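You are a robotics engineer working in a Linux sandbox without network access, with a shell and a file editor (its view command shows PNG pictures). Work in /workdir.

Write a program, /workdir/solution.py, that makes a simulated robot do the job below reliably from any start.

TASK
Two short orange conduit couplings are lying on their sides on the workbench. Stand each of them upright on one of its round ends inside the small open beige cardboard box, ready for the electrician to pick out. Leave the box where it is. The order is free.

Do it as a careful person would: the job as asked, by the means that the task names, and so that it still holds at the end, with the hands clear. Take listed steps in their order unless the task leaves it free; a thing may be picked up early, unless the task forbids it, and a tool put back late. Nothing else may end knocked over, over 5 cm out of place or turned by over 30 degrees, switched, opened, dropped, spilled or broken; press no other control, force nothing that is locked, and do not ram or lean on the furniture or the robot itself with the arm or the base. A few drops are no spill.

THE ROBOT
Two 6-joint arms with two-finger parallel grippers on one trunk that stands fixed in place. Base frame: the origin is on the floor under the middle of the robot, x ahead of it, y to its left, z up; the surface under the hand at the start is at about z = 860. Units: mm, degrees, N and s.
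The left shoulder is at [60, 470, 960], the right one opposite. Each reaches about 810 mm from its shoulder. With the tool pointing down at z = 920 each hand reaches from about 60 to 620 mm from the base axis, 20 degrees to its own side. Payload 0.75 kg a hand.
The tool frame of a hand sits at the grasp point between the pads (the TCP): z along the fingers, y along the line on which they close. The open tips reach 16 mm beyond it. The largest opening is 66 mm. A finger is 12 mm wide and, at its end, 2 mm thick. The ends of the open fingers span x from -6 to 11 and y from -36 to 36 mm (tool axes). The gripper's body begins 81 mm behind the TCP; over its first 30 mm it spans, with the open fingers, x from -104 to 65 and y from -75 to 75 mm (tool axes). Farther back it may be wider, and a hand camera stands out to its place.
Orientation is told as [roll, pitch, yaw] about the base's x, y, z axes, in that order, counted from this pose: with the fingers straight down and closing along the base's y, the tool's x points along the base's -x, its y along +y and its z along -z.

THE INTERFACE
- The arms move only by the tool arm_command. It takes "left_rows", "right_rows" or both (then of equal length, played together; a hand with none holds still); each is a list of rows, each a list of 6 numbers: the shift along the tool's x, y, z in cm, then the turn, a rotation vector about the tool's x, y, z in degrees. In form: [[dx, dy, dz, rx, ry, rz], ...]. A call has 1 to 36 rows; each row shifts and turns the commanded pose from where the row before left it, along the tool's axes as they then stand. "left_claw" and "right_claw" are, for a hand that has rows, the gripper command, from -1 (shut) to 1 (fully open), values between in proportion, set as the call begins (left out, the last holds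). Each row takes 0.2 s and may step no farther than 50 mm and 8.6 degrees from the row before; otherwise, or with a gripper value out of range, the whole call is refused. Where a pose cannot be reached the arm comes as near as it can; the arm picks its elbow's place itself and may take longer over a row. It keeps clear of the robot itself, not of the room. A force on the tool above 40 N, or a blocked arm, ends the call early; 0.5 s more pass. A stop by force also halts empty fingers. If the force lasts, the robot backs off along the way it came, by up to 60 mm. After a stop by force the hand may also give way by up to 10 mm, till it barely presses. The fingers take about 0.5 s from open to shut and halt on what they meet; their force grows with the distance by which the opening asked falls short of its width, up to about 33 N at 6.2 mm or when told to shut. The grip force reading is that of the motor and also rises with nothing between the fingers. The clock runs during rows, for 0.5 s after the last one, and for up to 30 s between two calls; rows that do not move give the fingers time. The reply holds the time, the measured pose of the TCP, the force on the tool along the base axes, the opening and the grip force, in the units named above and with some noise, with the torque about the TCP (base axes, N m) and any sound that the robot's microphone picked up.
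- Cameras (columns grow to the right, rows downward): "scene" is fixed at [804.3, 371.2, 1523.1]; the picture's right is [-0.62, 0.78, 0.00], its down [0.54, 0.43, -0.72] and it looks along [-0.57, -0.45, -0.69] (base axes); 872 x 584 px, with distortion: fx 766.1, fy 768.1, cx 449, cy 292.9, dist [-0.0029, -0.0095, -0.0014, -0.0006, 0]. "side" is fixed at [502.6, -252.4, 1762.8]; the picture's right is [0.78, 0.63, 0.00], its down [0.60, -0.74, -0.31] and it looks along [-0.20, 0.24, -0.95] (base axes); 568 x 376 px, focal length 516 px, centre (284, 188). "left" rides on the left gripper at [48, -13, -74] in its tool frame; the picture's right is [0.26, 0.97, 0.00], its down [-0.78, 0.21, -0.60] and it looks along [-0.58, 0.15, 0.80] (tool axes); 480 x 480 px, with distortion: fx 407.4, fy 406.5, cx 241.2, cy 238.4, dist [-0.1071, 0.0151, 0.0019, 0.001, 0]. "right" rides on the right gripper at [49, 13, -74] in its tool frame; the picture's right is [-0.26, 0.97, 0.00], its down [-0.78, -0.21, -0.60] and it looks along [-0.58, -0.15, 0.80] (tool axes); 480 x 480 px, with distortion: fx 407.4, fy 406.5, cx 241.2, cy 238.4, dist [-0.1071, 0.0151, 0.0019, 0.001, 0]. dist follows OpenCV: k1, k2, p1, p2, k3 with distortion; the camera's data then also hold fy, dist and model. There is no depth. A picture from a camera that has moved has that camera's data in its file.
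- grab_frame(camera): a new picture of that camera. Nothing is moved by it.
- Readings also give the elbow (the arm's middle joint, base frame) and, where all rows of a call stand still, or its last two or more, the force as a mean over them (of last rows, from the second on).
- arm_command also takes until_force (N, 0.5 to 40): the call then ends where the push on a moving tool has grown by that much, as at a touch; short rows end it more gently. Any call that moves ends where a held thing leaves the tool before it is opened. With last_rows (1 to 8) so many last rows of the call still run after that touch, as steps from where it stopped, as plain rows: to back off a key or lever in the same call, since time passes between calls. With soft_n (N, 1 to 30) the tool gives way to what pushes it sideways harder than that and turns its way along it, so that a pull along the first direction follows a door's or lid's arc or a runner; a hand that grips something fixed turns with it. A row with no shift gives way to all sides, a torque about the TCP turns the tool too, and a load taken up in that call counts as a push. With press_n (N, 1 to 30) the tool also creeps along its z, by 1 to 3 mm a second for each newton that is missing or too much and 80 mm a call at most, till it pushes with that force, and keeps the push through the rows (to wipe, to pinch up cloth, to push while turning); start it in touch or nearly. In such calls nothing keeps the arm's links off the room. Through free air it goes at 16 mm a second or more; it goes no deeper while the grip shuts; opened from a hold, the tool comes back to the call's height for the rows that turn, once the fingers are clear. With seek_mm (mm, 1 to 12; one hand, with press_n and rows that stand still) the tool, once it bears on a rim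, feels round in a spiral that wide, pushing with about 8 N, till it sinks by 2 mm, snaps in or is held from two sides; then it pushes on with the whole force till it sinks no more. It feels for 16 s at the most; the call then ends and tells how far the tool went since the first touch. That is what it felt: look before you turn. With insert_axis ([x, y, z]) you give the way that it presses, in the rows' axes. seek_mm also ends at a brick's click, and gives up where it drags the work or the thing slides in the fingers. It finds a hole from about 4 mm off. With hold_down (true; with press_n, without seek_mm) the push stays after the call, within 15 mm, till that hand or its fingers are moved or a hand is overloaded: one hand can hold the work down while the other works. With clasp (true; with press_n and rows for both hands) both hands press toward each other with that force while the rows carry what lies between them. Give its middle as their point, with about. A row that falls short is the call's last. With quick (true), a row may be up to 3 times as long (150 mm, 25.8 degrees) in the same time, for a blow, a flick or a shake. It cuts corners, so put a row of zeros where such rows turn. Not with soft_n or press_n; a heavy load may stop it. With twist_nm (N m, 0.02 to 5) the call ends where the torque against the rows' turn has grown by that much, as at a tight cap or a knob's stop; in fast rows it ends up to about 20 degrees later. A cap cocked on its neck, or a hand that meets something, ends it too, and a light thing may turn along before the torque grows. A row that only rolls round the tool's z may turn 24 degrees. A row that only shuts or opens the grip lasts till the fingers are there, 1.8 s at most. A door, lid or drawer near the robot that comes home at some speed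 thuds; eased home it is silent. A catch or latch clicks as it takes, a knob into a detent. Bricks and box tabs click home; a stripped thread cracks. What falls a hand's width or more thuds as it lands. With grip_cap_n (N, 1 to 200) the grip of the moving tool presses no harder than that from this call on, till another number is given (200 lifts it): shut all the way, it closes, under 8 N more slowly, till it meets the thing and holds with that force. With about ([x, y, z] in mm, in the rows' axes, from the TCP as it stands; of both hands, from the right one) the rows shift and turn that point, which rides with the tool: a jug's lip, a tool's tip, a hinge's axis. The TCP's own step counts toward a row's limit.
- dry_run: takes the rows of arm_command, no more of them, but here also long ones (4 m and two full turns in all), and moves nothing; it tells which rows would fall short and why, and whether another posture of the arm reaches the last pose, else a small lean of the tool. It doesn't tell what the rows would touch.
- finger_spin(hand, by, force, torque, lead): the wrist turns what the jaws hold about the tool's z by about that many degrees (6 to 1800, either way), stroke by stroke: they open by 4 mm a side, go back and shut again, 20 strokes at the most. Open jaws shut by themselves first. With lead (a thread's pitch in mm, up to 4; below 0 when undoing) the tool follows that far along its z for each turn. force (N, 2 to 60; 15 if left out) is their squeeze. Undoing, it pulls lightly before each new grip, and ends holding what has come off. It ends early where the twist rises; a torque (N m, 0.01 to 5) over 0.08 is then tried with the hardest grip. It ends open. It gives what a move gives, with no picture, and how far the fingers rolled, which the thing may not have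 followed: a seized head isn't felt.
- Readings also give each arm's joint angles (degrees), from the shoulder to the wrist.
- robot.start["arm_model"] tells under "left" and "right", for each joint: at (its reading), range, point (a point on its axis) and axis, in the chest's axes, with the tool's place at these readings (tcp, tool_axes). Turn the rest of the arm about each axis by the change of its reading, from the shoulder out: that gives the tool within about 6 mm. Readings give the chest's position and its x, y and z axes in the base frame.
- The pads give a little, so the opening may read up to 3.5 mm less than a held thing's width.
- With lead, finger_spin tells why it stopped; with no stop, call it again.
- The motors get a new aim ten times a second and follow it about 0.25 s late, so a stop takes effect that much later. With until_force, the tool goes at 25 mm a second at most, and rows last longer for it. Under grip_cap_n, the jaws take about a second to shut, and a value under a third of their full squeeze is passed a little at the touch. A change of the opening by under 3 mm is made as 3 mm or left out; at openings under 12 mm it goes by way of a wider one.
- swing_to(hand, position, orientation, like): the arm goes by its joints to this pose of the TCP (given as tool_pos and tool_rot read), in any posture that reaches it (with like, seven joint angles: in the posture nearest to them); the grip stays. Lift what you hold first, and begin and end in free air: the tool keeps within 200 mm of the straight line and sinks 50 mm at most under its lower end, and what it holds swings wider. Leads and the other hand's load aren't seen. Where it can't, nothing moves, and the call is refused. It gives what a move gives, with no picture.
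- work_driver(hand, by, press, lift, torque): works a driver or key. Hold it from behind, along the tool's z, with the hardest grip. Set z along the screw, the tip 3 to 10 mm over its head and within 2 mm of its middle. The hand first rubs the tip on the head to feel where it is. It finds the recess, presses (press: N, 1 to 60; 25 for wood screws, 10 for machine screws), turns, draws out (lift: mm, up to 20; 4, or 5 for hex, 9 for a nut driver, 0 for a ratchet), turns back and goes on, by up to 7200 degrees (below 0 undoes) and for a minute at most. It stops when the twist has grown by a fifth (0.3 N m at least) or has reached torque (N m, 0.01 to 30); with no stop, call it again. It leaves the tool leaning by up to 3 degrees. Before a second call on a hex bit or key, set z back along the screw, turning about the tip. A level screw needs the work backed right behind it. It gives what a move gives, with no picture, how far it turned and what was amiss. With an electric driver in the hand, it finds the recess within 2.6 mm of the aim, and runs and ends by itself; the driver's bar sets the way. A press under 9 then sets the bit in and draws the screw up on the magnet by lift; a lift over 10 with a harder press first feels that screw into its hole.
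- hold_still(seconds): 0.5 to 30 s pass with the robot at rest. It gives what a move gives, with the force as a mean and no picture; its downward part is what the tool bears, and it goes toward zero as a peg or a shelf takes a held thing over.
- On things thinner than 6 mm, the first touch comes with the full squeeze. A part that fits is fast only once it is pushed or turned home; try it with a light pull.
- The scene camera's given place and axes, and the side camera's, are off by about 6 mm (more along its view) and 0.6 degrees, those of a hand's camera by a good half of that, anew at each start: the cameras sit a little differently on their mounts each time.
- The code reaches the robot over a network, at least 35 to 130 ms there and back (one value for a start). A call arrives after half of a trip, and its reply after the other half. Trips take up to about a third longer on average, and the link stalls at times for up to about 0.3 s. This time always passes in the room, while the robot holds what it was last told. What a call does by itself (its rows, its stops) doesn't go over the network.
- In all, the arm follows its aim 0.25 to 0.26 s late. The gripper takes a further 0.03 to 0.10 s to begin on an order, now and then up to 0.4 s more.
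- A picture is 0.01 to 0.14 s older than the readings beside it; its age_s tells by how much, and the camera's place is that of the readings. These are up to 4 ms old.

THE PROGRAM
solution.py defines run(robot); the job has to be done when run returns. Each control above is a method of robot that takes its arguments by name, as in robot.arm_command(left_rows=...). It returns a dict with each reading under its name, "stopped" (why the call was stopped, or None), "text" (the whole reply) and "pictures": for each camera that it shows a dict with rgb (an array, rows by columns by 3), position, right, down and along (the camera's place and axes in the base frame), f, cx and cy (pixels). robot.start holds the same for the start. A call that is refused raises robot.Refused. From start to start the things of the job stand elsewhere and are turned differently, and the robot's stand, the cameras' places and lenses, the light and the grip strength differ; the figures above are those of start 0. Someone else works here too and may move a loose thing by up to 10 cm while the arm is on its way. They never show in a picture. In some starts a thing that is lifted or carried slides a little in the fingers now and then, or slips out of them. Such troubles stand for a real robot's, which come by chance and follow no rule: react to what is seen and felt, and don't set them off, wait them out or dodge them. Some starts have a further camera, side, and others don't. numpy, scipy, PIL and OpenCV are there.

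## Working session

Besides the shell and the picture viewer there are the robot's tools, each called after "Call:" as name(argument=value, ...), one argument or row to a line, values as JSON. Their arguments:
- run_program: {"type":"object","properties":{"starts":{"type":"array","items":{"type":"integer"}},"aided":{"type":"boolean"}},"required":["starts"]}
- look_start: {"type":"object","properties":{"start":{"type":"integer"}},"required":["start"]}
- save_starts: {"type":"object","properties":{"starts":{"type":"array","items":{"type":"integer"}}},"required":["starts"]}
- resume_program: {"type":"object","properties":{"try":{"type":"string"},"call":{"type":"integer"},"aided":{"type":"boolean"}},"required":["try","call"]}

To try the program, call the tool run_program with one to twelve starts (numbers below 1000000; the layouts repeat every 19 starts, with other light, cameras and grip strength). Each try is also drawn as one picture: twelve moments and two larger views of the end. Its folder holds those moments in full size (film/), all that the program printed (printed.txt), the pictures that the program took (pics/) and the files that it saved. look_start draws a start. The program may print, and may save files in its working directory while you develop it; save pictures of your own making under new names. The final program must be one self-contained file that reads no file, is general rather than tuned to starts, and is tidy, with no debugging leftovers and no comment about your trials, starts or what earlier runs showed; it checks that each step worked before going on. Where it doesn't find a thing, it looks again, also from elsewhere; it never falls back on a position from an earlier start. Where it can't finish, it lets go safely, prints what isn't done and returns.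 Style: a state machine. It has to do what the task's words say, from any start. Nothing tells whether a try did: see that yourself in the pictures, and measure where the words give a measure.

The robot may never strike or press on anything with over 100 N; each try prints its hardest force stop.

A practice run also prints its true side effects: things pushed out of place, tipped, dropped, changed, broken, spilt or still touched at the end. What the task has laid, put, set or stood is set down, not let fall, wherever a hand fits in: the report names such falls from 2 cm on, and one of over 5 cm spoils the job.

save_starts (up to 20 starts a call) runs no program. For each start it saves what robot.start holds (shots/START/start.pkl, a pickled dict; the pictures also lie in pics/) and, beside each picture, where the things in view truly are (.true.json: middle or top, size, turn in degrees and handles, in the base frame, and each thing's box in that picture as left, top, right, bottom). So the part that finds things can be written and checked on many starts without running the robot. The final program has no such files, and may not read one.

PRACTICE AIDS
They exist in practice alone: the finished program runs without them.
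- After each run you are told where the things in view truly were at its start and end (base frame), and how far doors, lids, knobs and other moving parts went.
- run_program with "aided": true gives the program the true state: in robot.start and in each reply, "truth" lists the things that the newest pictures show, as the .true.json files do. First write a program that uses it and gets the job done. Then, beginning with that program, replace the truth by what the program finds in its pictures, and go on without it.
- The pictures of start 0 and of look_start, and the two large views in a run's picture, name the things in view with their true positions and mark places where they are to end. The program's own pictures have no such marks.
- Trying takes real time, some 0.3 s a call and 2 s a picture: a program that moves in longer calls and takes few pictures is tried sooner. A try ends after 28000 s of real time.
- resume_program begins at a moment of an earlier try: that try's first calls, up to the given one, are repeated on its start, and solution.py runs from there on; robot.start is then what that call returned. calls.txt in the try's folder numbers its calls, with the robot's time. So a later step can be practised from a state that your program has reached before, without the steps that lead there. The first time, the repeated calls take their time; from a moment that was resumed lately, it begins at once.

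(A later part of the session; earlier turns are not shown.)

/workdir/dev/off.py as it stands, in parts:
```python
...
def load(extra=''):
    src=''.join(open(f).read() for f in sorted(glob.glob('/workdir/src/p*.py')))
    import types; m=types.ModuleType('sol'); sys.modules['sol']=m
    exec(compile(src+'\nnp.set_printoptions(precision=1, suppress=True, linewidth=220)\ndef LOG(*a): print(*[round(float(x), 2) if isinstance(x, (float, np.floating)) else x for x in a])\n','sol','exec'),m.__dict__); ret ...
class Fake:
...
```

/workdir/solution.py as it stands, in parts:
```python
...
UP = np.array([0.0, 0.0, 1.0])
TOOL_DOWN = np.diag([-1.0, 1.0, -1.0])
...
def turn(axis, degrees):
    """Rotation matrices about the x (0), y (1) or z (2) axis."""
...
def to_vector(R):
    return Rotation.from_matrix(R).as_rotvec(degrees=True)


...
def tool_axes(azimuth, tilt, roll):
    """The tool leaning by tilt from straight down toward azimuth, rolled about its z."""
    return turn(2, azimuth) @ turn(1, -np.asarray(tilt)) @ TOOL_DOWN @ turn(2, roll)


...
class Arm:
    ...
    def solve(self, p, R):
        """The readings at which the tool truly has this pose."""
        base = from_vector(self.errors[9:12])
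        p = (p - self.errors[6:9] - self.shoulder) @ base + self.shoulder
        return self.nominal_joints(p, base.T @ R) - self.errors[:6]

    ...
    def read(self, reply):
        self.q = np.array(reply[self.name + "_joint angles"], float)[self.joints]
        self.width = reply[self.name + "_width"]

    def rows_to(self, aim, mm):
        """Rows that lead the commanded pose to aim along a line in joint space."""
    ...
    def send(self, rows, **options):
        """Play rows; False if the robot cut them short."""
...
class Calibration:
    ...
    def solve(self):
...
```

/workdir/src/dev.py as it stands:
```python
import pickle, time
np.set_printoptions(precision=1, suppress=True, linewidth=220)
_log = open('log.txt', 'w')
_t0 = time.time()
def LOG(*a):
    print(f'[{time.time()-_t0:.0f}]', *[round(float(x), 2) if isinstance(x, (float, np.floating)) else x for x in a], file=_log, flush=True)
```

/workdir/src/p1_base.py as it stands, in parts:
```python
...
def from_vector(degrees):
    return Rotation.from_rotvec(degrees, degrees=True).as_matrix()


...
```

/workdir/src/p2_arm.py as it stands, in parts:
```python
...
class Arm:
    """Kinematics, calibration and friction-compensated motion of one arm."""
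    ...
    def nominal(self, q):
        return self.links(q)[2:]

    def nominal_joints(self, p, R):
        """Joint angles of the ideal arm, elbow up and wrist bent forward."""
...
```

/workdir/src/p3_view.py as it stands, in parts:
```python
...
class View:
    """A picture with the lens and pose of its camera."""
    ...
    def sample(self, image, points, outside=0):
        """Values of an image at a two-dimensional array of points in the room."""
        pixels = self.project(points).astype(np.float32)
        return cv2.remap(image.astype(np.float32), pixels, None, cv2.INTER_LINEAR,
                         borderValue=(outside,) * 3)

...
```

View /workdir/pics/m.png

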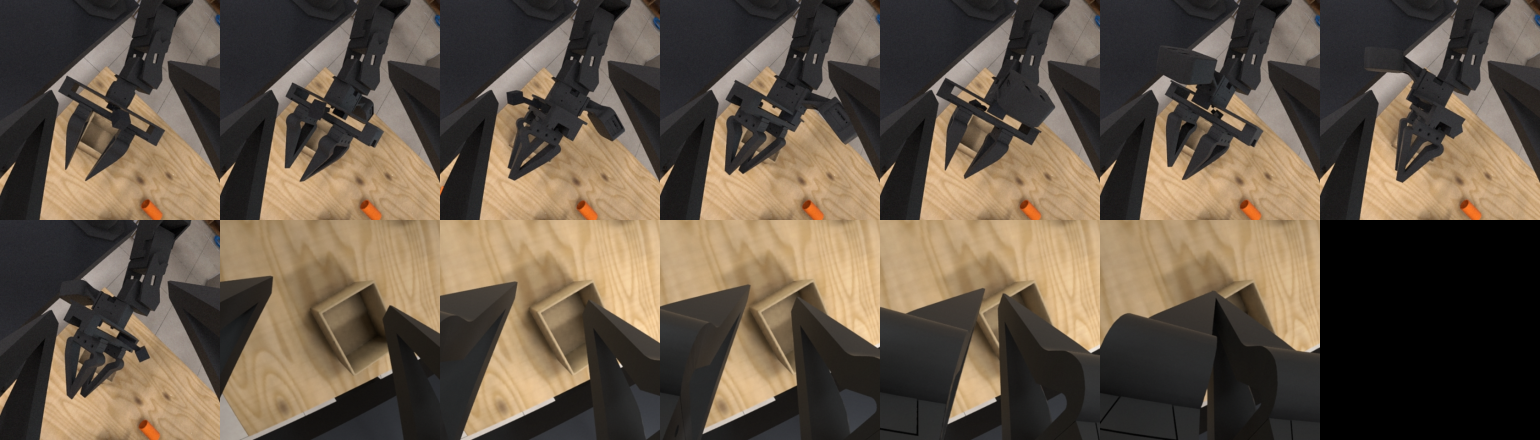

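```bash
cd /workdir; cat > t5.py <<'E'
from dev.off import *
import numpy as np
from scipy.optimize import least_squares
S=load(); np.set_printoptions(precision=2)
for n in (9,4):
  d=pickle.load(open(f'runs/004_start{n}/out.pkl','rb')); rb=Fake(n)
  for log,h in zip(d['logs'],('left','right')):
    a=S.Arm(rb,h); p0,R0=a.nominal(a.q)
    log=[l for l in log if abs(l['q']-l['q0']).max()>5]
    QC=np.array([l['qc'] for l in log]);Q=np.array([l['q'] for l in log]);D=Q-np.array([l['q0'] for l in log]); P,R=a.nominal(QC)
    def res(x,full=False):
        W=S.from_vector(x[3:6]); q=a.nominal_joints((P-p0)@W.T+p0+x[:3],W@R)
        r=(q-Q-x[6:12]-np.sign(D)*x[12:])*(abs(D)>1)
        return r if full else np.r_[r.ravel(),x[:3]*.02,x[3:6]*.1,x[6:12]*.5]
    o=least_squares(res,np.zeros(18)); print(n,h,rb.start[h+'_tool_pos'],rb.start[h+'_tool_rot'],'delta',o.x[:6],'bias',o.x[6:12],'band',o.x[12:],'rms',res(o.x,True).std(0))
print(np.c_[D.round(),res(o.x,True)])
E
python3 t5.py
```

```text
9 left [270.9, 104.6, 1095.4] [0.7, 0.4, 0.0] delta [-0.09  1.1   7.98 -0.93 -0.84  0.15] bias [ 0.01 -1.04 -0.54 -0.23 -0.01  0.12] band [0.07 0.89 0.48 0.15 0.24 0.3 ] rms [0.16 0.24 0.29 0.15 0.19 0.21]
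9 right [274.3, -94.4, 1095.4] [-0.6, 0.4, 0.1] delta [-0.05 -1.95  9.21  0.87 -1.11 -0.22] bias [ 0.02 -1.47 -0.39 -0.51 -0.11  0.26] band [0.14 1.07 0.48 0.18 0.18 0.14] rms [0.13 0.25 0.29 0.12 0.18 0.12]
4 left [264.7, 119.5, 1096.1] [0.6, 0.3, -0.1] delta [-0.79  2.38  3.17 -0.35 -0.33  0.09] bias [ 0.01 -1.12  0.31 -0.24 -0.17  0.07] band [0.08 1.07 0.5  0.19 0.26 0.29] rms [0.13 0.37 0.17 0.24 0.18 0.26]
4 right [272.8, -98.5, 1120.9] [-0.7, 0.3, 0.0] delta [-0.97 -2.4   8.39  0.95 -0.94  0.04] bias [ 0.   -1.34 -0.41 -0.2   0.    0.05] band [0.09 1.1  0.46 0.32 0.21 0.08] rms [0.12 0.3  0.19 0.17 0.13 0.21]
[[ -52.    -36.     45.      1.    -14.    -52.      0.36    0.79   -0.18   -0.      0.12    0.42]
 [  67.     63.    -56.    -46.    -23.   -165.     -0.14    0.03   -0.02   -0.25    0.07   -0.28]
 [ -39.     -0.     -0.     69.      8.     18.     -0.12    0.      0.      0.1     0.07    0.05]
 [  11.      0.     -2.    -21.     -5.      2.      0.09   -0.      0.43    0.11   -0.03   -0.01]
 [  -4.    -11.     22.      9.    -12.      1.     -0.09   -0.6     0.13   -0.06   -0.2     0.22]
 [  15.    -14.     28.    -38.    -21.      5.      0.02   -0.18    0.08    0.03   -0.03   -0.02]
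 [ -12.     -0.    -13.     24.     14.     24.     -0.03    0.     -0.22    0.09    0.15   -0.02]
 [   7.     14.    -28.     -2.     36.     35.     -0.01    0.08   -0.18    0.17   -0.03   -0.14]
 [  -4.      4.     -1.     14.     -2.     20.      0.03   -0.3     0.      0.08   -0.25    0.1 ]
 [  21.    -32.     63.    -56.    -38.     35.     -0.02    0.34    0.07   -0.39    0.26    0.23]
 [ -21.     -1.     -8.     70.      5.     13.     -0.24    0.      0.18    0.16   -0.25   -0.42]
 [   8.     22.    -32.     -8.      3.     78.      0.08    0.15   -0.3    -0.04   -0.03    0.11]
 [   0.     14.    -33.      0.     26.      6.      0.     -0.12    0.05   -0.      0.11   -0.04]
 [  13.      1.      5.    -17.     -0.      9.      0.01   -0.     -0.15    0.06   -0.      0.08]
 [ -25.     -1.     10.     42.    -19.     12.      0.1     0.     -0.33    0.01   -0.02    0.3 ]
 [  25.     -2.     -0.    -50.      7.      6.     -0.06   -0.33    0.      0.19    0.05   -0.35]
 [   2.     -8.     13.     -2.    -19.     11.      0.02   -0.43    0.02    0.09    0.09   -0.08]
 [ -23.    -29.     31.     13.     10.   -119.     -0.01    0.23    0.29   -0.41   -0.07   -0.13]]
```

```bash
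cd /workdir; cat > dev/e4.py <<'E'
def run(robot):
    L = Arm(robot, 'left')
    L.aim = L.q + [0, -1, -.3, 0, 0, 0]
    p = np.array([450, 50, 980.]); R = tool_axes(-47, 30, 10)
    L.send(L.rows_to(L.solve(p, R), 40) + [[0.] * 6])
    rad = turn(2, -47)[:, 0]; lat = turn(2, -47)[:, 1]; B = np.array([rad, lat, UP])
    c = np.zeros(3); rec = []
    def step(d, extra=0, n=1):
        nonlocal c
        d = np.array(d, float); c = c + d
        r = robot.arm_command(left_rows=[list(R.T @ (B.T @ d) / 10 / n) + [0, 0, 0]] * n + [[0.] * 6] * extra); L.read(r)
        pp = np.array(r['left_tool_pos']); RR = Rotation.from_euler('xyz', r['left_tool_rot'], degrees=True).as_matrix() @ TOOL_DOWN
        LOG(c, 'pos', B @ (pp - p), 'rot', B @ to_vector(RR @ R.T), 'lag', L.solve(p + B.T @ c, R) - L.q)
    step([0, 0, 0], 3)
    for d, n in (([0, 1, 0], 6), ([0, -1, 0], 8), ([0, 0, -3], 9), ([0, 0, 0], 2), ([0, 0, -1], 5), ([1, 0, 0], 5)):
        for i in range(n): step(d)
    for i in range(3):
        step([0, 0, 40], 0, 4); step([0, 0, 0], 3); step([0, 0, -40], 0, 4); step([0, 0, 0], 3)
E
cat src/p*.py src/dev.py dev/e4.py > solution.py
```

```text
(no output)
```

Call:
run_program(
  starts=[16],
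)

```text
start 16: the program ran to its end; ended at 46 s after 49 calls; force stops 0; side effects: none; picture: runs/006_start16/film.png
truly, at the start (base frame, mm): conduit coupling middle [329.0, -82.0, 873.0], turned -25.0 degrees; small open box middle [433.0, 87.0, 885.0], turned 130.0 degrees; conduit coupling middle [566.0, -19.0, 873.0], turned 164.0 degrees; cordless drill direction switch middle [520.0, -125.0, 896.0], turned to 0.0 degrees (shut 0.0, open 40.0); cordless drill middle [527.0, -224.0, 891.0], turned 0.0 degrees; cordless drill trigger middle [558.0, -220.0, 891.0], slid to -0.0 (shut 0.0, open 7.0); battery pack middle [524.0, -335.0, 891.0], turned 0.0 degrees; cordless drill chuck middle [615.0, -170.0, 891.0], turned to 0.0 degrees (shut 0.0, open 360.0); battery charger middle [400.0, -440.0, 889.0], turned -180.0 degrees; pack one charge check button middle [579.0, -336.0, 879.0], slid to -0.0 (shut 0.0, open 4.0)
truly, at the end (base frame, mm): conduit coupling middle [329.0, -82.0, 873.0], turned -25.0 degrees; small open box middle [433.0, 87.0, 885.0], turned 130.0 degrees; conduit coupling middle [566.0, -19.0, 873.0], turned 164.0 degrees; cordless drill direction switch middle [520.0, -125.0, 896.0], turned to 0.0 degrees (shut 0.0, open 40.0); cordless drill middle [527.0, -224.0, 891.0], turned 0.0 degrees; cordless drill chuck middle [615.0, -170.0, 891.0], turned to 0.0 degrees (shut 0.0, open 360.0); glue block middle [709.0, 0.0, 875.0], turned 0.0 degrees; cordless drill trigger middle [558.0, -220.0, 891.0], slid to -0.0 (shut 0.0, open 7.0); battery pack middle [524.0, -335.0, 891.0], turned 0.0 degrees; impact driver direction switch middle [800.0, -125.0, 896.0], turned to 0.0 degrees (shut 0.0, open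 40.0); pack one charge check button middle [579.0, -336.0, 879.0], slid to -0.0 (shut 0.0, open 4.0); battery charger middle [400.0, -440.0, 889.0], turned -180.0 degrees; impact driver middle [814.0, -224.0, 891.0], turned 0.0 degrees
truly, parts that move: cordless drill direction switch turns from 0 (shut) to 40 (open) degrees: 0 at the start, 0 to 0 on the way, 0 at the end; cordless drill trigger slides from 0 (shut) to 7 (open) mm: -0 at the start, -0 to -0 on the way, -0 at the end; cordless drill chuck turns from 0 (shut) to 360 (open) degrees: 0 at the start, 0 to 0 on the way, 0 at the end; pack one charge check button slides from 0 (shut) to 4 (open) mm: -0 at the start, -0 to -0 on the way, -0 at the end; impact driver direction switch turns from 0 (shut) to 40 (open) degrees: 0 at the start, 0 to 0 on the way, 0 at the end
```

```bash
cd /workdir; cut -d']' -f2- runs/006_start16/log.txt
```

```text
 [0. 0. 0.] pos [-1.5 -2.2 -4.9] rot [-0.   0.8  0.3] lag [-0.4 -0.3 -0.1  0.3 -0.4 -0.7]
 [0. 1. 0.] pos [-1.2 -0.4 -6. ] rot [0.1 0.9 0.2] lag [-0.3 -0.4 -0.1  0.4 -0.4 -0.6]
 [0. 2. 0.] pos [-1.1  1.4 -5.9] rot [0.2 0.9 0.2] lag [-0.2 -0.4 -0.1  0.5 -0.4 -0.6]
 [0. 3. 0.] pos [-1.5  2.1 -6.6] rot [0.2 0.9 0.2] lag [-0.2 -0.4 -0.2  0.5 -0.3 -0.5]
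 [0. 4. 0.] pos [-1.6  3.4 -6.9] rot [0.2 0.9 0.2] lag [-0.2 -0.4 -0.2  0.4 -0.3 -0.6]
 [0. 5. 0.] pos [-1.7  4.3 -6.8] rot [0.1 0.9 0.2] lag [-0.2 -0.4 -0.2  0.4 -0.3 -0.5]
 [0. 6. 0.] pos [-1.5  5.2 -6.6] rot [0.1 0.9 0.2] lag [-0.2 -0.5 -0.2  0.4 -0.3 -0.6]
 [0. 5. 0.] pos [-1.5  5.2 -6.7] rot [0.1 0.9 0.2] lag [-0.1 -0.5 -0.2  0.3 -0.3 -0.4]
 [0. 4. 0.] pos [-1.5  5.2 -6.6] rot [0.1 0.9 0.2] lag [ 0.  -0.4 -0.2  0.2 -0.3 -0.3]
 [0. 3. 0.] pos [-1.5  5.1 -6.6] rot [0.1 0.9 0.2] lag [ 0.2 -0.4 -0.2  0.2 -0.3 -0.1]
 [0. 2. 0.] pos [-1.5  5.1 -6.6] rot [0.1 0.9 0.2] lag [ 0.3 -0.4 -0.2  0.1 -0.3  0. ]
 [0. 1. 0.] pos [-1.5  3.8 -6.8] rot [0.1 0.9 0.2] lag [ 0.2 -0.4 -0.2  0.1 -0.3 -0. ]
 [0. 0. 0.] pos [-1.6  2.3 -6.7] rot [0.1 0.9 0.2] lag [ 0.2 -0.4 -0.2  0.1 -0.3 -0. ]
 [ 0. -1.  0.] pos [-1.8  1.4 -6.9] rot [0.1 0.9 0.2] lag [ 0.1 -0.4 -0.2  0.1 -0.3 -0.1]
 [ 0. -2.  0.] pos [-1.5  0.2 -6.8] rot [0.2 0.9 0.3] lag [ 0.2 -0.4 -0.2  0.3 -0.3 -0.1]
 [ 0. -2. -3.] pos [-0.9  0.1 -6.8] rot [0.1 0.8 0.3] lag [ 0.2 -0.4  0.2  0.3 -0.6 -0.1]
 [ 0. -2. -6.] pos [-0.8 -0.2 -9.5] rot [0.1 0.8 0.3] lag [ 0.1 -0.4  0.3  0.3 -0.6 -0.2]
 [ 0. -2. -9.] pos [ -1.3  -0.4 -12.6] rot [0.1 0.7 0.3] lag [ 0.1 -0.3  0.   0.3 -0.6 -0.2]
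 [  0.  -2. -12.] pos [ -0.9  -0.4 -15. ] rot [0.1 0.7 0.2] lag [ 0.1 -0.3  0.1  0.3 -0.6 -0.2]
 [  0.  -2. -15.] pos [ -0.6  -0.5 -18.9] rot [0.1 0.8 0.2] lag [ 0.1 -0.5  0.3  0.3 -0.6 -0.2]
 [  0.  -2. -18.] pos [ -1.8  -0.5 -23.1] rot [0.2 0.9 0.3] lag [ 0.1 -0.4 -0.2  0.2 -0.4 -0.2]
 [  0.  -2. -21.] pos [ -1.2  -0.1 -25.1] rot [0.1 0.8 0.2] lag [ 0.1 -0.4 -0.   0.2 -0.5 -0.2]
 [  0.  -2. -24.] pos [ -2.2  -0.4 -28.4] rot [0.2 0.9 0.3] lag [ 0.1 -0.3 -0.3  0.3 -0.5 -0.3]
 [  0.  -2. -27.] pos [ -1.5  -0.3 -30.6] rot [0.1 0.8 0.3] lag [ 0.1 -0.3 -0.   0.3 -0.6 -0.3]
 [  0.  -2. -27.] pos [ -1.5  -0.3 -30.7] rot [0.1 0.8 0.3] lag [ 0.1 -0.3 -0.   0.3 -0.6 -0.3]
 [  0.  -2. -27.] pos [ -1.5  -0.3 -30.7] rot [0.1 0.8 0.3] lag [ 0.1 -0.3 -0.   0.3 -0.6 -0.3]
 [  0.  -2. -28.] pos [ -1.8  -0.2 -31.6] rot [0.1 0.8 0.3] lag [ 0.1 -0.2 -0.   0.3 -0.5 -0.3]
 [  0.  -2. -29.] pos [ -1.6  -0.6 -33.7] rot [0.2 0.9 0.3] lag [ 0.1 -0.4  0.   0.3 -0.5 -0.3]
 [  0.  -2. -30.] pos [ -1.6  -0.4 -34.8] rot [0.2 0.9 0.3] lag [ 0.1 -0.4  0.   0.3 -0.6 -0.3]
 [  0.  -2. -31.] pos [ -1.3  -1.  -35.8] rot [0.1 0.8 0.3] lag [-0.  -0.4  0.   0.3 -0.4 -0.4]
 [  0.  -2. -32.] pos [ -1.3  -1.  -35.8] rot [0.1 0.8 0.3] lag [-0.  -0.3  0.1  0.3 -0.5 -0.4]
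 [  1.  -2. -32.] pos [ -1.1  -1.  -37.6] rot [0.2 0.9 0.3] lag [-0.  -0.3 -0.2  0.3 -0.4 -0.4]
 [  2.  -2. -32.] pos [ -1.4  -1.  -40.4] rot [0.1 1.2 0.2] lag [-0.  -0.4 -0.6  0.3 -0.3 -0.4]
 [  3.  -2. -32.] pos [ -0.7  -1.  -41.6] rot [0.1 1.2 0.2] lag [-0.  -0.4 -0.7  0.3 -0.1 -0.4]
 [  4.  -2. -32.] pos [  0.1  -0.8 -41.7] rot [0.1 1.2 0.2] lag [-0.  -0.5 -0.8  0.3 -0.1 -0.4]
 [  5.  -2. -32.] pos [  1.5  -1.1 -41.9] rot [0.1 1.2 0.2] lag [-0.  -0.5 -0.9  0.3 -0.1 -0.4]
 [ 5. -2.  8.] pos [  2.4  -0.5 -18.6] rot [0.2 2.9 0.4] lag [-0.  -2.2 -0.7  0.5 -0.1 -0.5]
 [ 5. -2.  8.] pos [  2.4  -0.5 -18.2] rot [0.2 2.9 0.4] lag [-0.  -2.2 -0.7  0.5 -0.1 -0.5]
 [  5.  -2. -32.] pos [  4.9  -1.4 -36.3] rot [0.1 0.8 0.3] lag [-0.  -0.6  0.4  0.4 -0.7 -0.5]
 [  5.  -2. -32.] pos [  4.9  -1.4 -36.6] rot [0.1 0.8 0.3] lag [-0.  -0.6  0.3  0.4 -0.6 -0.5]
 [ 5. -2.  8.] pos [  2.4  -1.2 -20.5] rot [0.2 3.  0.4] lag [-0.  -2.3 -0.9  0.5  0.1 -0.5]
 [ 5. -2.  8.] pos [  2.6  -1.2 -20.2] rot [0.2 3.  0.4] lag [-0.  -2.3 -0.9  0.5  0.1 -0.5]
 [  5.  -2. -32.] pos [  4.4  -1.5 -37.4] rot [0.1 0.8 0.3] lag [-0.  -0.7  0.2  0.3 -0.5 -0.4]
 [  5.  -2. -32.] pos [  4.4  -1.5 -37.6] rot [0.1 0.8 0.3] lag [-0.  -0.7  0.2  0.3 -0.4 -0.4]
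 [ 5. -2.  8.] pos [  2.2  -1.2 -20.7] rot [0.1 3.1 0.3] lag [-0.  -2.3 -0.8  0.4 -0.  -0.3]
 [ 5. -2.  8.] pos [  2.2  -1.2 -20.7] rot [0.1 3.1 0.3] lag [-0.  -2.3 -0.8  0.4 -0.1 -0.3]
 [  5.  -2. -32.] pos [  4.4  -1.6 -36.9] rot [0.2 0.9 0.2] lag [-0.  -0.7  0.4  0.3 -0.7 -0.3]
 [  5.  -2. -32.] pos [  4.3  -1.5 -37.2] rot [0.2 0.9 0.2] lag [-0.  -0.7  0.3  0.3 -0.7 -0.3]
```

```bash
cd /workdir; cat > t8.py <<'E'
from dev.off import *
import numpy as np, cv2
S=load(); rb=Fake(9)
d=pickle.load(open('runs/005_start9/out.pkl','rb'))
v=S.View(rb.start['pictures']['right'])
# orthographic re-projections into tool planes
ims=[]
for k,plane in ((2,'xz'),(6,'xz'),(0,'yz'),(4,'yz')):
    o=d['out'][k]; v.t,v.R=o['t'],o['R']; p,R=o['pose']; print(k,R.T@(v.t-p))
    sc=3.2
    a,z=np.meshgrid(np.arange(-115,85,1/sc),np.arange(-175,25,1/sc))
    off=0
    P=np.stack([a,a*0,z],-1) if plane=='xz' else np.stack([a*0,a,z],-1)
    im=v.sample(o['rgb'],P@R.T+p); im=(255*(im/255)**.55).astype(np.uint8)[...,::-1].copy()
    for g in range(-100,85,20): cv2.line(im,(int((g+115)*sc),0),(int((g+115)*sc),2000),(255,0,0) if g else (0,0,255),1); cv2.putText(im,str(g),(int((g+115)*sc),12),0,.4,(0,255,0))
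    for g in range(-160,25,20): cv2.line(im,(0,int((g+175)*sc)),(2000,int((g+175)*sc)),(255,0,0) if g else (0,0,255),1); cv2.putText(im,str(g),(0,int((g+175)*sc)),0,.4,(0,255,0))
    ims.append(im)
cv2.imwrite('pics/m.png',np.vstack([np.hstack(ims[:2]),np.hstack(ims[2:])]))
X,Y,Z=np.meshgrid(np.arange(-40,41,1.),np.arange(-50,51,1.),np.arange(-70,20,1.),indexing='ij'); P=np.stack([X,Y,Z],-1).reshape(81,-1,3); occ=np.ones(P.shape[:2],bool)
for o in d['out']:
    v.t,v.R=o['t'],o['R']; p,R=o['pose']; g=o['rgb'].mean(2)
    occ&=v.sample(g,P@R.T+p)<115
occ=occ.reshape(X.shape)
for z in (15,13,10,5,0,-5,-10,-20,-30,-40,-50,-60):
    s=[]
    for sg in (1,-1):
        m=occ&(Z==z)&(Y*sg>5)
        s.append((X[m].min(),X[m].max(),Y[m].min(),Y[m].max()) if m.any() else None)
    print(z,np.array(s[0]),np.array(s[1]))
E
python3 t8.py
```

```text
2 [  73.3 -252.2  -89.8]
6 [-70.3 252.6 -88.4]
0 [261.4   2.  -87.1]
4 [-255.6  -68.4  -91.5]
15 [-1.  8. 15. 17.] [ -1.   8. -16. -16.]
13 [-2.  8. 15. 19.] [ -1.   9. -17. -16.]
10 [-3.  9. 15. 20.] [ -3.   9. -18. -16.]
5 [-5. 10. 15. 23.] [ -5.  11. -21. -16.]
0 [-8. 11. 16. 26.] [ -7.  12. -23. -16.]
-5 [-10.  13.  16.  29.] [ -9.  13. -25. -16.]
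-10 [-13.  15.  16.  32.] [-12.  15. -28. -17.]
-20 [-17.  17.  13.  37.] [-16.  17. -32.  -9.]
-30 [-32.  29.   6.  43.] [-28.  27. -37.  -6.]
-40 [-33.  33.   6.  46.] [-33.  34. -42.  -6.]
-50 [-35.  32.   6.  48.] [-30.  37. -44.  -6.]
-60 [-35.  31.   6.  46.] [-31.  35. -45.  -6.]
```

View /workdir/pics/m.png

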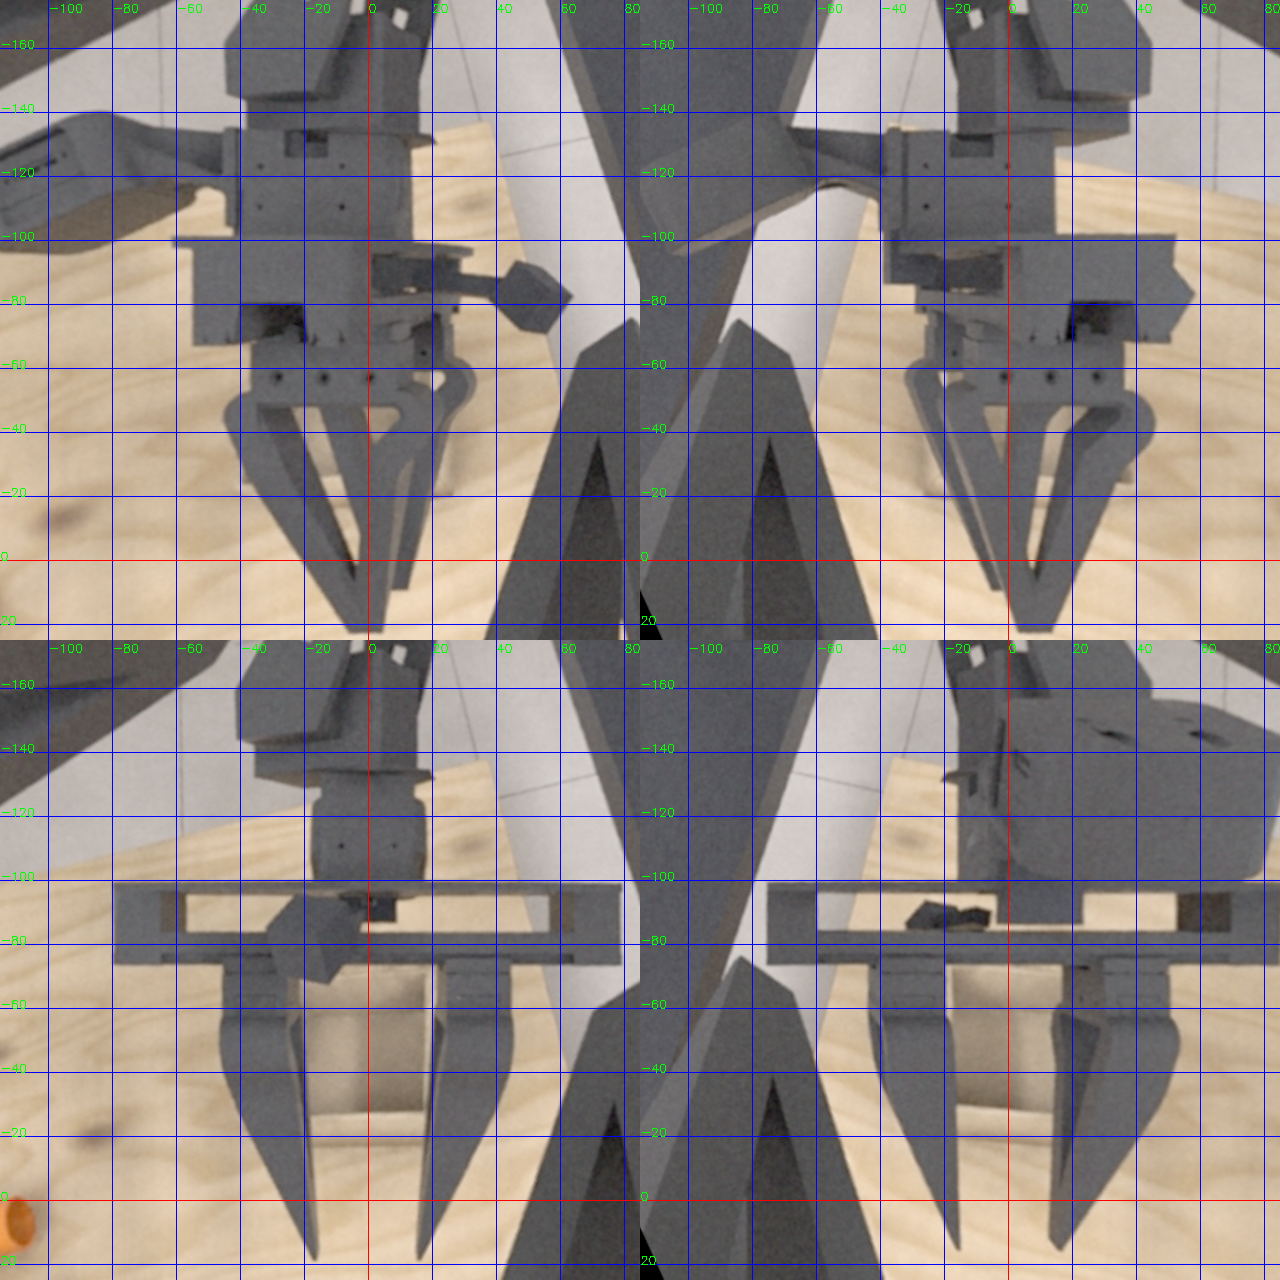

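```bash
cd /workdir; ls; ls src dev runs; wc -l src/*; cat src/p1_base.py src/p2_arm.py
```

```text
dev
pics
runs
shots
solution.py
src
start0
t1.py
t2.py
t3.py
t4.py
t5.py
t6.py
t7.py
t8.py
dev:
ba.py
base.py
com.py
e1.py
e2.py
e3.py
e4.py
fit.py
mont.py
off.py

runs:
003_start9
004_start4
004_start9
005_start9
006_start16

src:
dev.py
p1_base.py
p2_arm.py
p3_view.py
p4_things.py
    6 src/dev.py
   74 src/p1_base.py
  169 src/p2_arm.py
  187 src/p3_view.py
  156 src/p4_things.py
  592 total
"""Stand two orange conduit couplings upright in the small cardboard box.

The arms and cameras are first calibrated against the grain of the bench.  Each
coupling is then brought to the box by a planned chain of pick-and-place steps,
every one of which is checked with the cameras.  Units: mm, degrees, base frame.
"""
from dataclasses import dataclass, replace

import cv2
import numpy as np
from scipy import ndimage
from scipy.optimize import least_squares, minimize
from scipy.spatial.transform import Rotation

BENCH_Z = 860.0
BENCH_AREA = (180.0, 900.0, -620.0, 480.0)      # x and y limits of the mapped area
RADIUS, LENGTH = 13.0, 45.0                     # a coupling
BOX_SIZE, BOX_WALL = (85.0, 70.0, 50.0), 3.0
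BOX_INNER = np.array(BOX_SIZE[:2]) / 2 - BOX_WALL
RIM_Z, FLOOR_Z = BENCH_Z + BOX_SIZE[2], BENCH_Z + BOX_WALL
COUPLINGS = 2

UP = np.array([0.0, 0.0, 1.0])
TOOL_DOWN = np.diag([-1.0, 1.0, -1.0])


# ------------------------------------------------------------------ geometry

def turn(axis, degrees):
    """Rotation matrices about the x (0), y (1) or z (2) axis."""
    angle = np.radians(degrees)
    i, j = (axis + 1) % 3, (axis + 2) % 3
    R = np.zeros(np.shape(angle) + (3, 3))
    R[..., axis, axis] = 1
    R[..., i, i] = R[..., j, j] = np.cos(angle)
    R[..., j, i] = np.sin(angle)
    R[..., i, j] = -np.sin(angle)
    return R


def from_vector(degrees):
    return Rotation.from_rotvec(degrees, degrees=True).as_matrix()


def to_vector(R):
    return Rotation.from_matrix(R).as_rotvec(degrees=True)


def transposed(R):
    return np.swapaxes(R, -1, -2)


def apply(R, v):
    return (R @ np.asarray(v, float)[..., None])[..., 0]


def norm(v):
    return np.linalg.norm(v, axis=-1)


def heading(v):
    return np.degrees(np.arctan2(v[..., 1], v[..., 0]))


def combinations(*values):
    """Every combination of the given values, as one flat array for each."""
    return [a.ravel() for a in np.meshgrid(*values, indexing="ij")]


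def tool_axes(azimuth, tilt, roll):
    """The tool leaning by tilt from straight down toward azimuth, rolled about its z."""
    return turn(2, azimuth) @ turn(1, -np.asarray(tilt)) @ TOOL_DOWN @ turn(2, roll)


# ----------------------------------------------------------------------- arms

class Arm:
    """Kinematics, calibration and friction-compensated motion of one arm."""

    FULL_OPENING = 66.0
    ROW_MM, ROW_DEGREES, ROW_JOINT, ROWS_PER_CALL = 42.0, 8.0, 12.0, 36

    def __init__(self, robot, name):
        self.robot, self.name = robot, name
        model = robot.start["arm_model"][name]
        self.joints = [i for i, axis in enumerate(model["axis"]) if any(axis)]
        at, axis, point, limits = (np.array(model[key], float)[self.joints]
                                   for key in ("at", "axis", "point", "range"))
        upper, fore, hand = point[2] - point[1], point[4] - point[2], model["tcp"] - point[4]
        self.shoulder = point[1] + robot.start["chest position"]
        self.upper, self.fore, self.hand = norm(upper), norm(fore), norm(hand)
        outward = np.cross(axis[1], UP)
        self.crank = np.degrees(np.arctan2(upper @ outward, upper[2])) - at[1]
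        self.sign = np.sign([axis[0] @ UP, 1, 1, axis[3] @ fore, 1, axis[5] @ hand])
        self.side = np.sign(self.shoulder[1])
        self.low, self.high = limits[:, 0] + 5, limits[:, 1] - 5
        self.low[2] = self.crank + 14       # the elbow never straightens
        self.low[4] = 10                    # nor does the wrist
        self.errors = np.zeros(18)          # joint zeros, arm base, camera mount
        self.lag = np.array([[-0.05, -1.4, -0.5, -0.1, -0.25, -0.15],
                             [0.1, 0.6, 0.4, 0.1, 0.2, 0.2]])
        self.read(robot.start)
        self.aim = self.q.copy()
        p, R = self.nominal(self.q)
        camera = View(robot.start["pictures"][name])
        self.mount = R.T @ (camera.t - p), R.T @ camera.R

    # kinematics

    def links(self, q):
        """Elbow, wrist, TCP and tool axes of the ideal arm."""
        a = np.moveaxis(np.asarray(q) * self.sign, -1, 0)
        waist = turn(2, a[0])
        elbow = self.shoulder + self.upper * (waist @ turn(1, a[1] + self.crank))[..., 2]
        R = waist @ turn(1, a[1] + a[2])
        wrist = elbow + self.fore * R[..., 2]
        R = R @ turn(2, a[3]) @ turn(1, a[4]) @ turn(2, a[5])
        return elbow, wrist, wrist + self.hand * R[..., 2], R

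    def nominal(self, q):
        return self.links(q)[2:]

    def nominal_joints(self, p, R):
        """Joint angles of the ideal arm, elbow up and wrist bent forward."""
        w = p - self.hand * R[..., 2] - self.shoulder
        d, a, b = norm(w), self.upper, self.fore
        bend = np.degrees(np.arccos(np.clip((d * d - a * a - b * b) / (2 * a * b), -1, 1)))
        lean = np.degrees(np.arctan2(norm(w[..., :2]), w[..., 2])
                          - np.arccos(np.clip((a * a + d * d - b * b) / (2 * a * d), -1, 1)))
        M = transposed(turn(2, heading(w)) @ turn(1, lean + bend)) @ R
        q = [heading(w), lean - self.crank, bend + self.crank, heading(M[..., 2]),
             np.degrees(np.arccos(np.clip(M[..., 2, 2], -1, 1))),
             np.degrees(np.arctan2(M[..., 2, 1], -M[..., 2, 0]))]
        return np.stack(q, -1) * self.sign

    def pose(self, q=None):
        """Where the tool truly is at these readings."""
        p, R = self.nominal((self.q if q is None else q) + self.errors[:6])
        base = from_vector(self.errors[9:12])
        return (p - self.shoulder) @ base.T + self.shoulder + self.errors[6:9], base @ R

    def solve(self, p, R):
        """The readings at which the tool truly has this pose."""
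        base = from_vector(self.errors[9:12])
        p = (p - self.errors[6:9] - self.shoulder) @ base + self.shoulder
        return self.nominal_joints(p, base.T @ R) - self.errors[:6]

    def allows(self, q):
        inside = ((q > self.low) & (q < self.high)).all(-1)
        return inside & (abs(q[..., 3]) < 110) & (abs(q[..., 0]) < 100)

    def camera(self, p, R):
        """Place and axes of the hand camera when the tool has this pose."""
        return (p + R @ (self.mount[0] + self.errors[12:15]),
                R @ from_vector(self.errors[15:]) @ self.mount[1])

    def joints_of_view(self, view):
        R = view.R @ self.mount[1].T
        return self.nominal_joints(view.t - R @ self.mount[0], R)

    # motion

    def read(self, reply):
        self.q = np.array(reply[self.name + "_joint angles"], float)[self.joints]
        self.width = reply[self.name + "_width"]

    def rows_to(self, aim, mm):
        """Rows that lead the commanded pose to aim along a line in joint space."""
        count = 1
        while True:
            p, R = self.nominal(np.linspace(self.aim, aim, count + 1))
            shifts = apply(transposed(R[:-1]), np.diff(p, axis=0))
            turns = to_vector(transposed(R[:-1]) @ R[1:])
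            excess = max(norm(shifts).max() / mm, norm(turns).max() / self.ROW_DEGREES,
                         abs(aim - self.aim).max() / count / self.ROW_JOINT)
            if excess <= 1:
                self.aim = aim
                return np.hstack([shifts / 10, turns]).tolist()
            count = max(count + 1, int(count * excess))

    def send(self, rows, **options):
        """Play rows; False if the robot cut them short."""
        for first in range(0, len(rows), self.ROWS_PER_CALL):
            part = rows[first:first + self.ROWS_PER_CALL]
            reply = self.robot.arm_command(**{self.name + "_rows": part}, **options)
            self.read(reply)
            if reply["stopped"] or "out of reach" in reply["text"]:
                LOG('STOP', self.name, reply['stopped'], [l for l in reply['text'].split('\n') if 'reach' in l])  #DEV
                self.aim = self.q.copy()
                return False
        return True

    def follow(self, path, rest=1):
        """Go through joint positions, leading each joint by its friction lag."""
        rows, mark, lead = [], self.q, self.aim - self.q
        travel = np.zeros(6)
        for q in path:
            step = q - mark
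            moves = abs(step) > 0.08
            lead = np.where(moves, np.where(step > 0, self.lag[1], self.lag[0]), lead)
            travel = np.where(moves, np.where(step * travel > 0, travel + step, step), travel)
            mark = np.where(moves, q, mark)
            rows += self.rows_to(q + lead, self.ROW_MM)
        before = self.q
        if not self.send(rows + [[0.0] * 6] * rest):
            return False
        for j in np.flatnonzero((abs(travel) > 0.15) & (abs(self.q - before) > 0.25)):
            way = int(travel[j] > 0)
            self.lag[way, j] += 0.5 * (self.aim[j] - self.q[j] - self.lag[way, j])
        return True

    def settle(self, p, R, tolerance=1.5, tries=4):
        """Correct what friction has left of the error; False if too much remains."""
        for _ in range(tries):
            here, axes = self.pose()
            askew = norm(to_vector(axes.T @ R)) > 1.5
            LOG('   settle', here - p, to_vector(axes @ R.T))  #DEV
            if norm(here - p) < tolerance and not askew:
                return True
            q = self.solve(p, R if askew else axes)
            if not self.follow([q], rest=0):
                return False
        LOG('   settled', self.pose()[0] - p)  #DEV
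        return norm(self.pose()[0] - p) < 2 * tolerance + 1

    def slide(self, p, R, step=12.0):
        """Move the tool along a straight line."""
        here, axes = self.pose()
        swing = to_vector(axes.T @ R)
        count = int(max(norm(p - here) / step, norm(swing) / 6)) + 1
        share = np.linspace(0, 1, count + 1)[1:, None]
        return self.follow(self.solve(here + share * (p - here), axes @ from_vector(share * swing)))

    def open_to(self, width):
        claw = float(np.clip(2 * width / self.FULL_OPENING - 1, -1, 1))
        return self.send([[0.0] * 6] * 3, **{self.name + "_claw": claw})

    def look(self):
        view = View(self.robot.grab_frame(camera=self.name)["pictures"][self.name], self)
        view.place()
        return view
```

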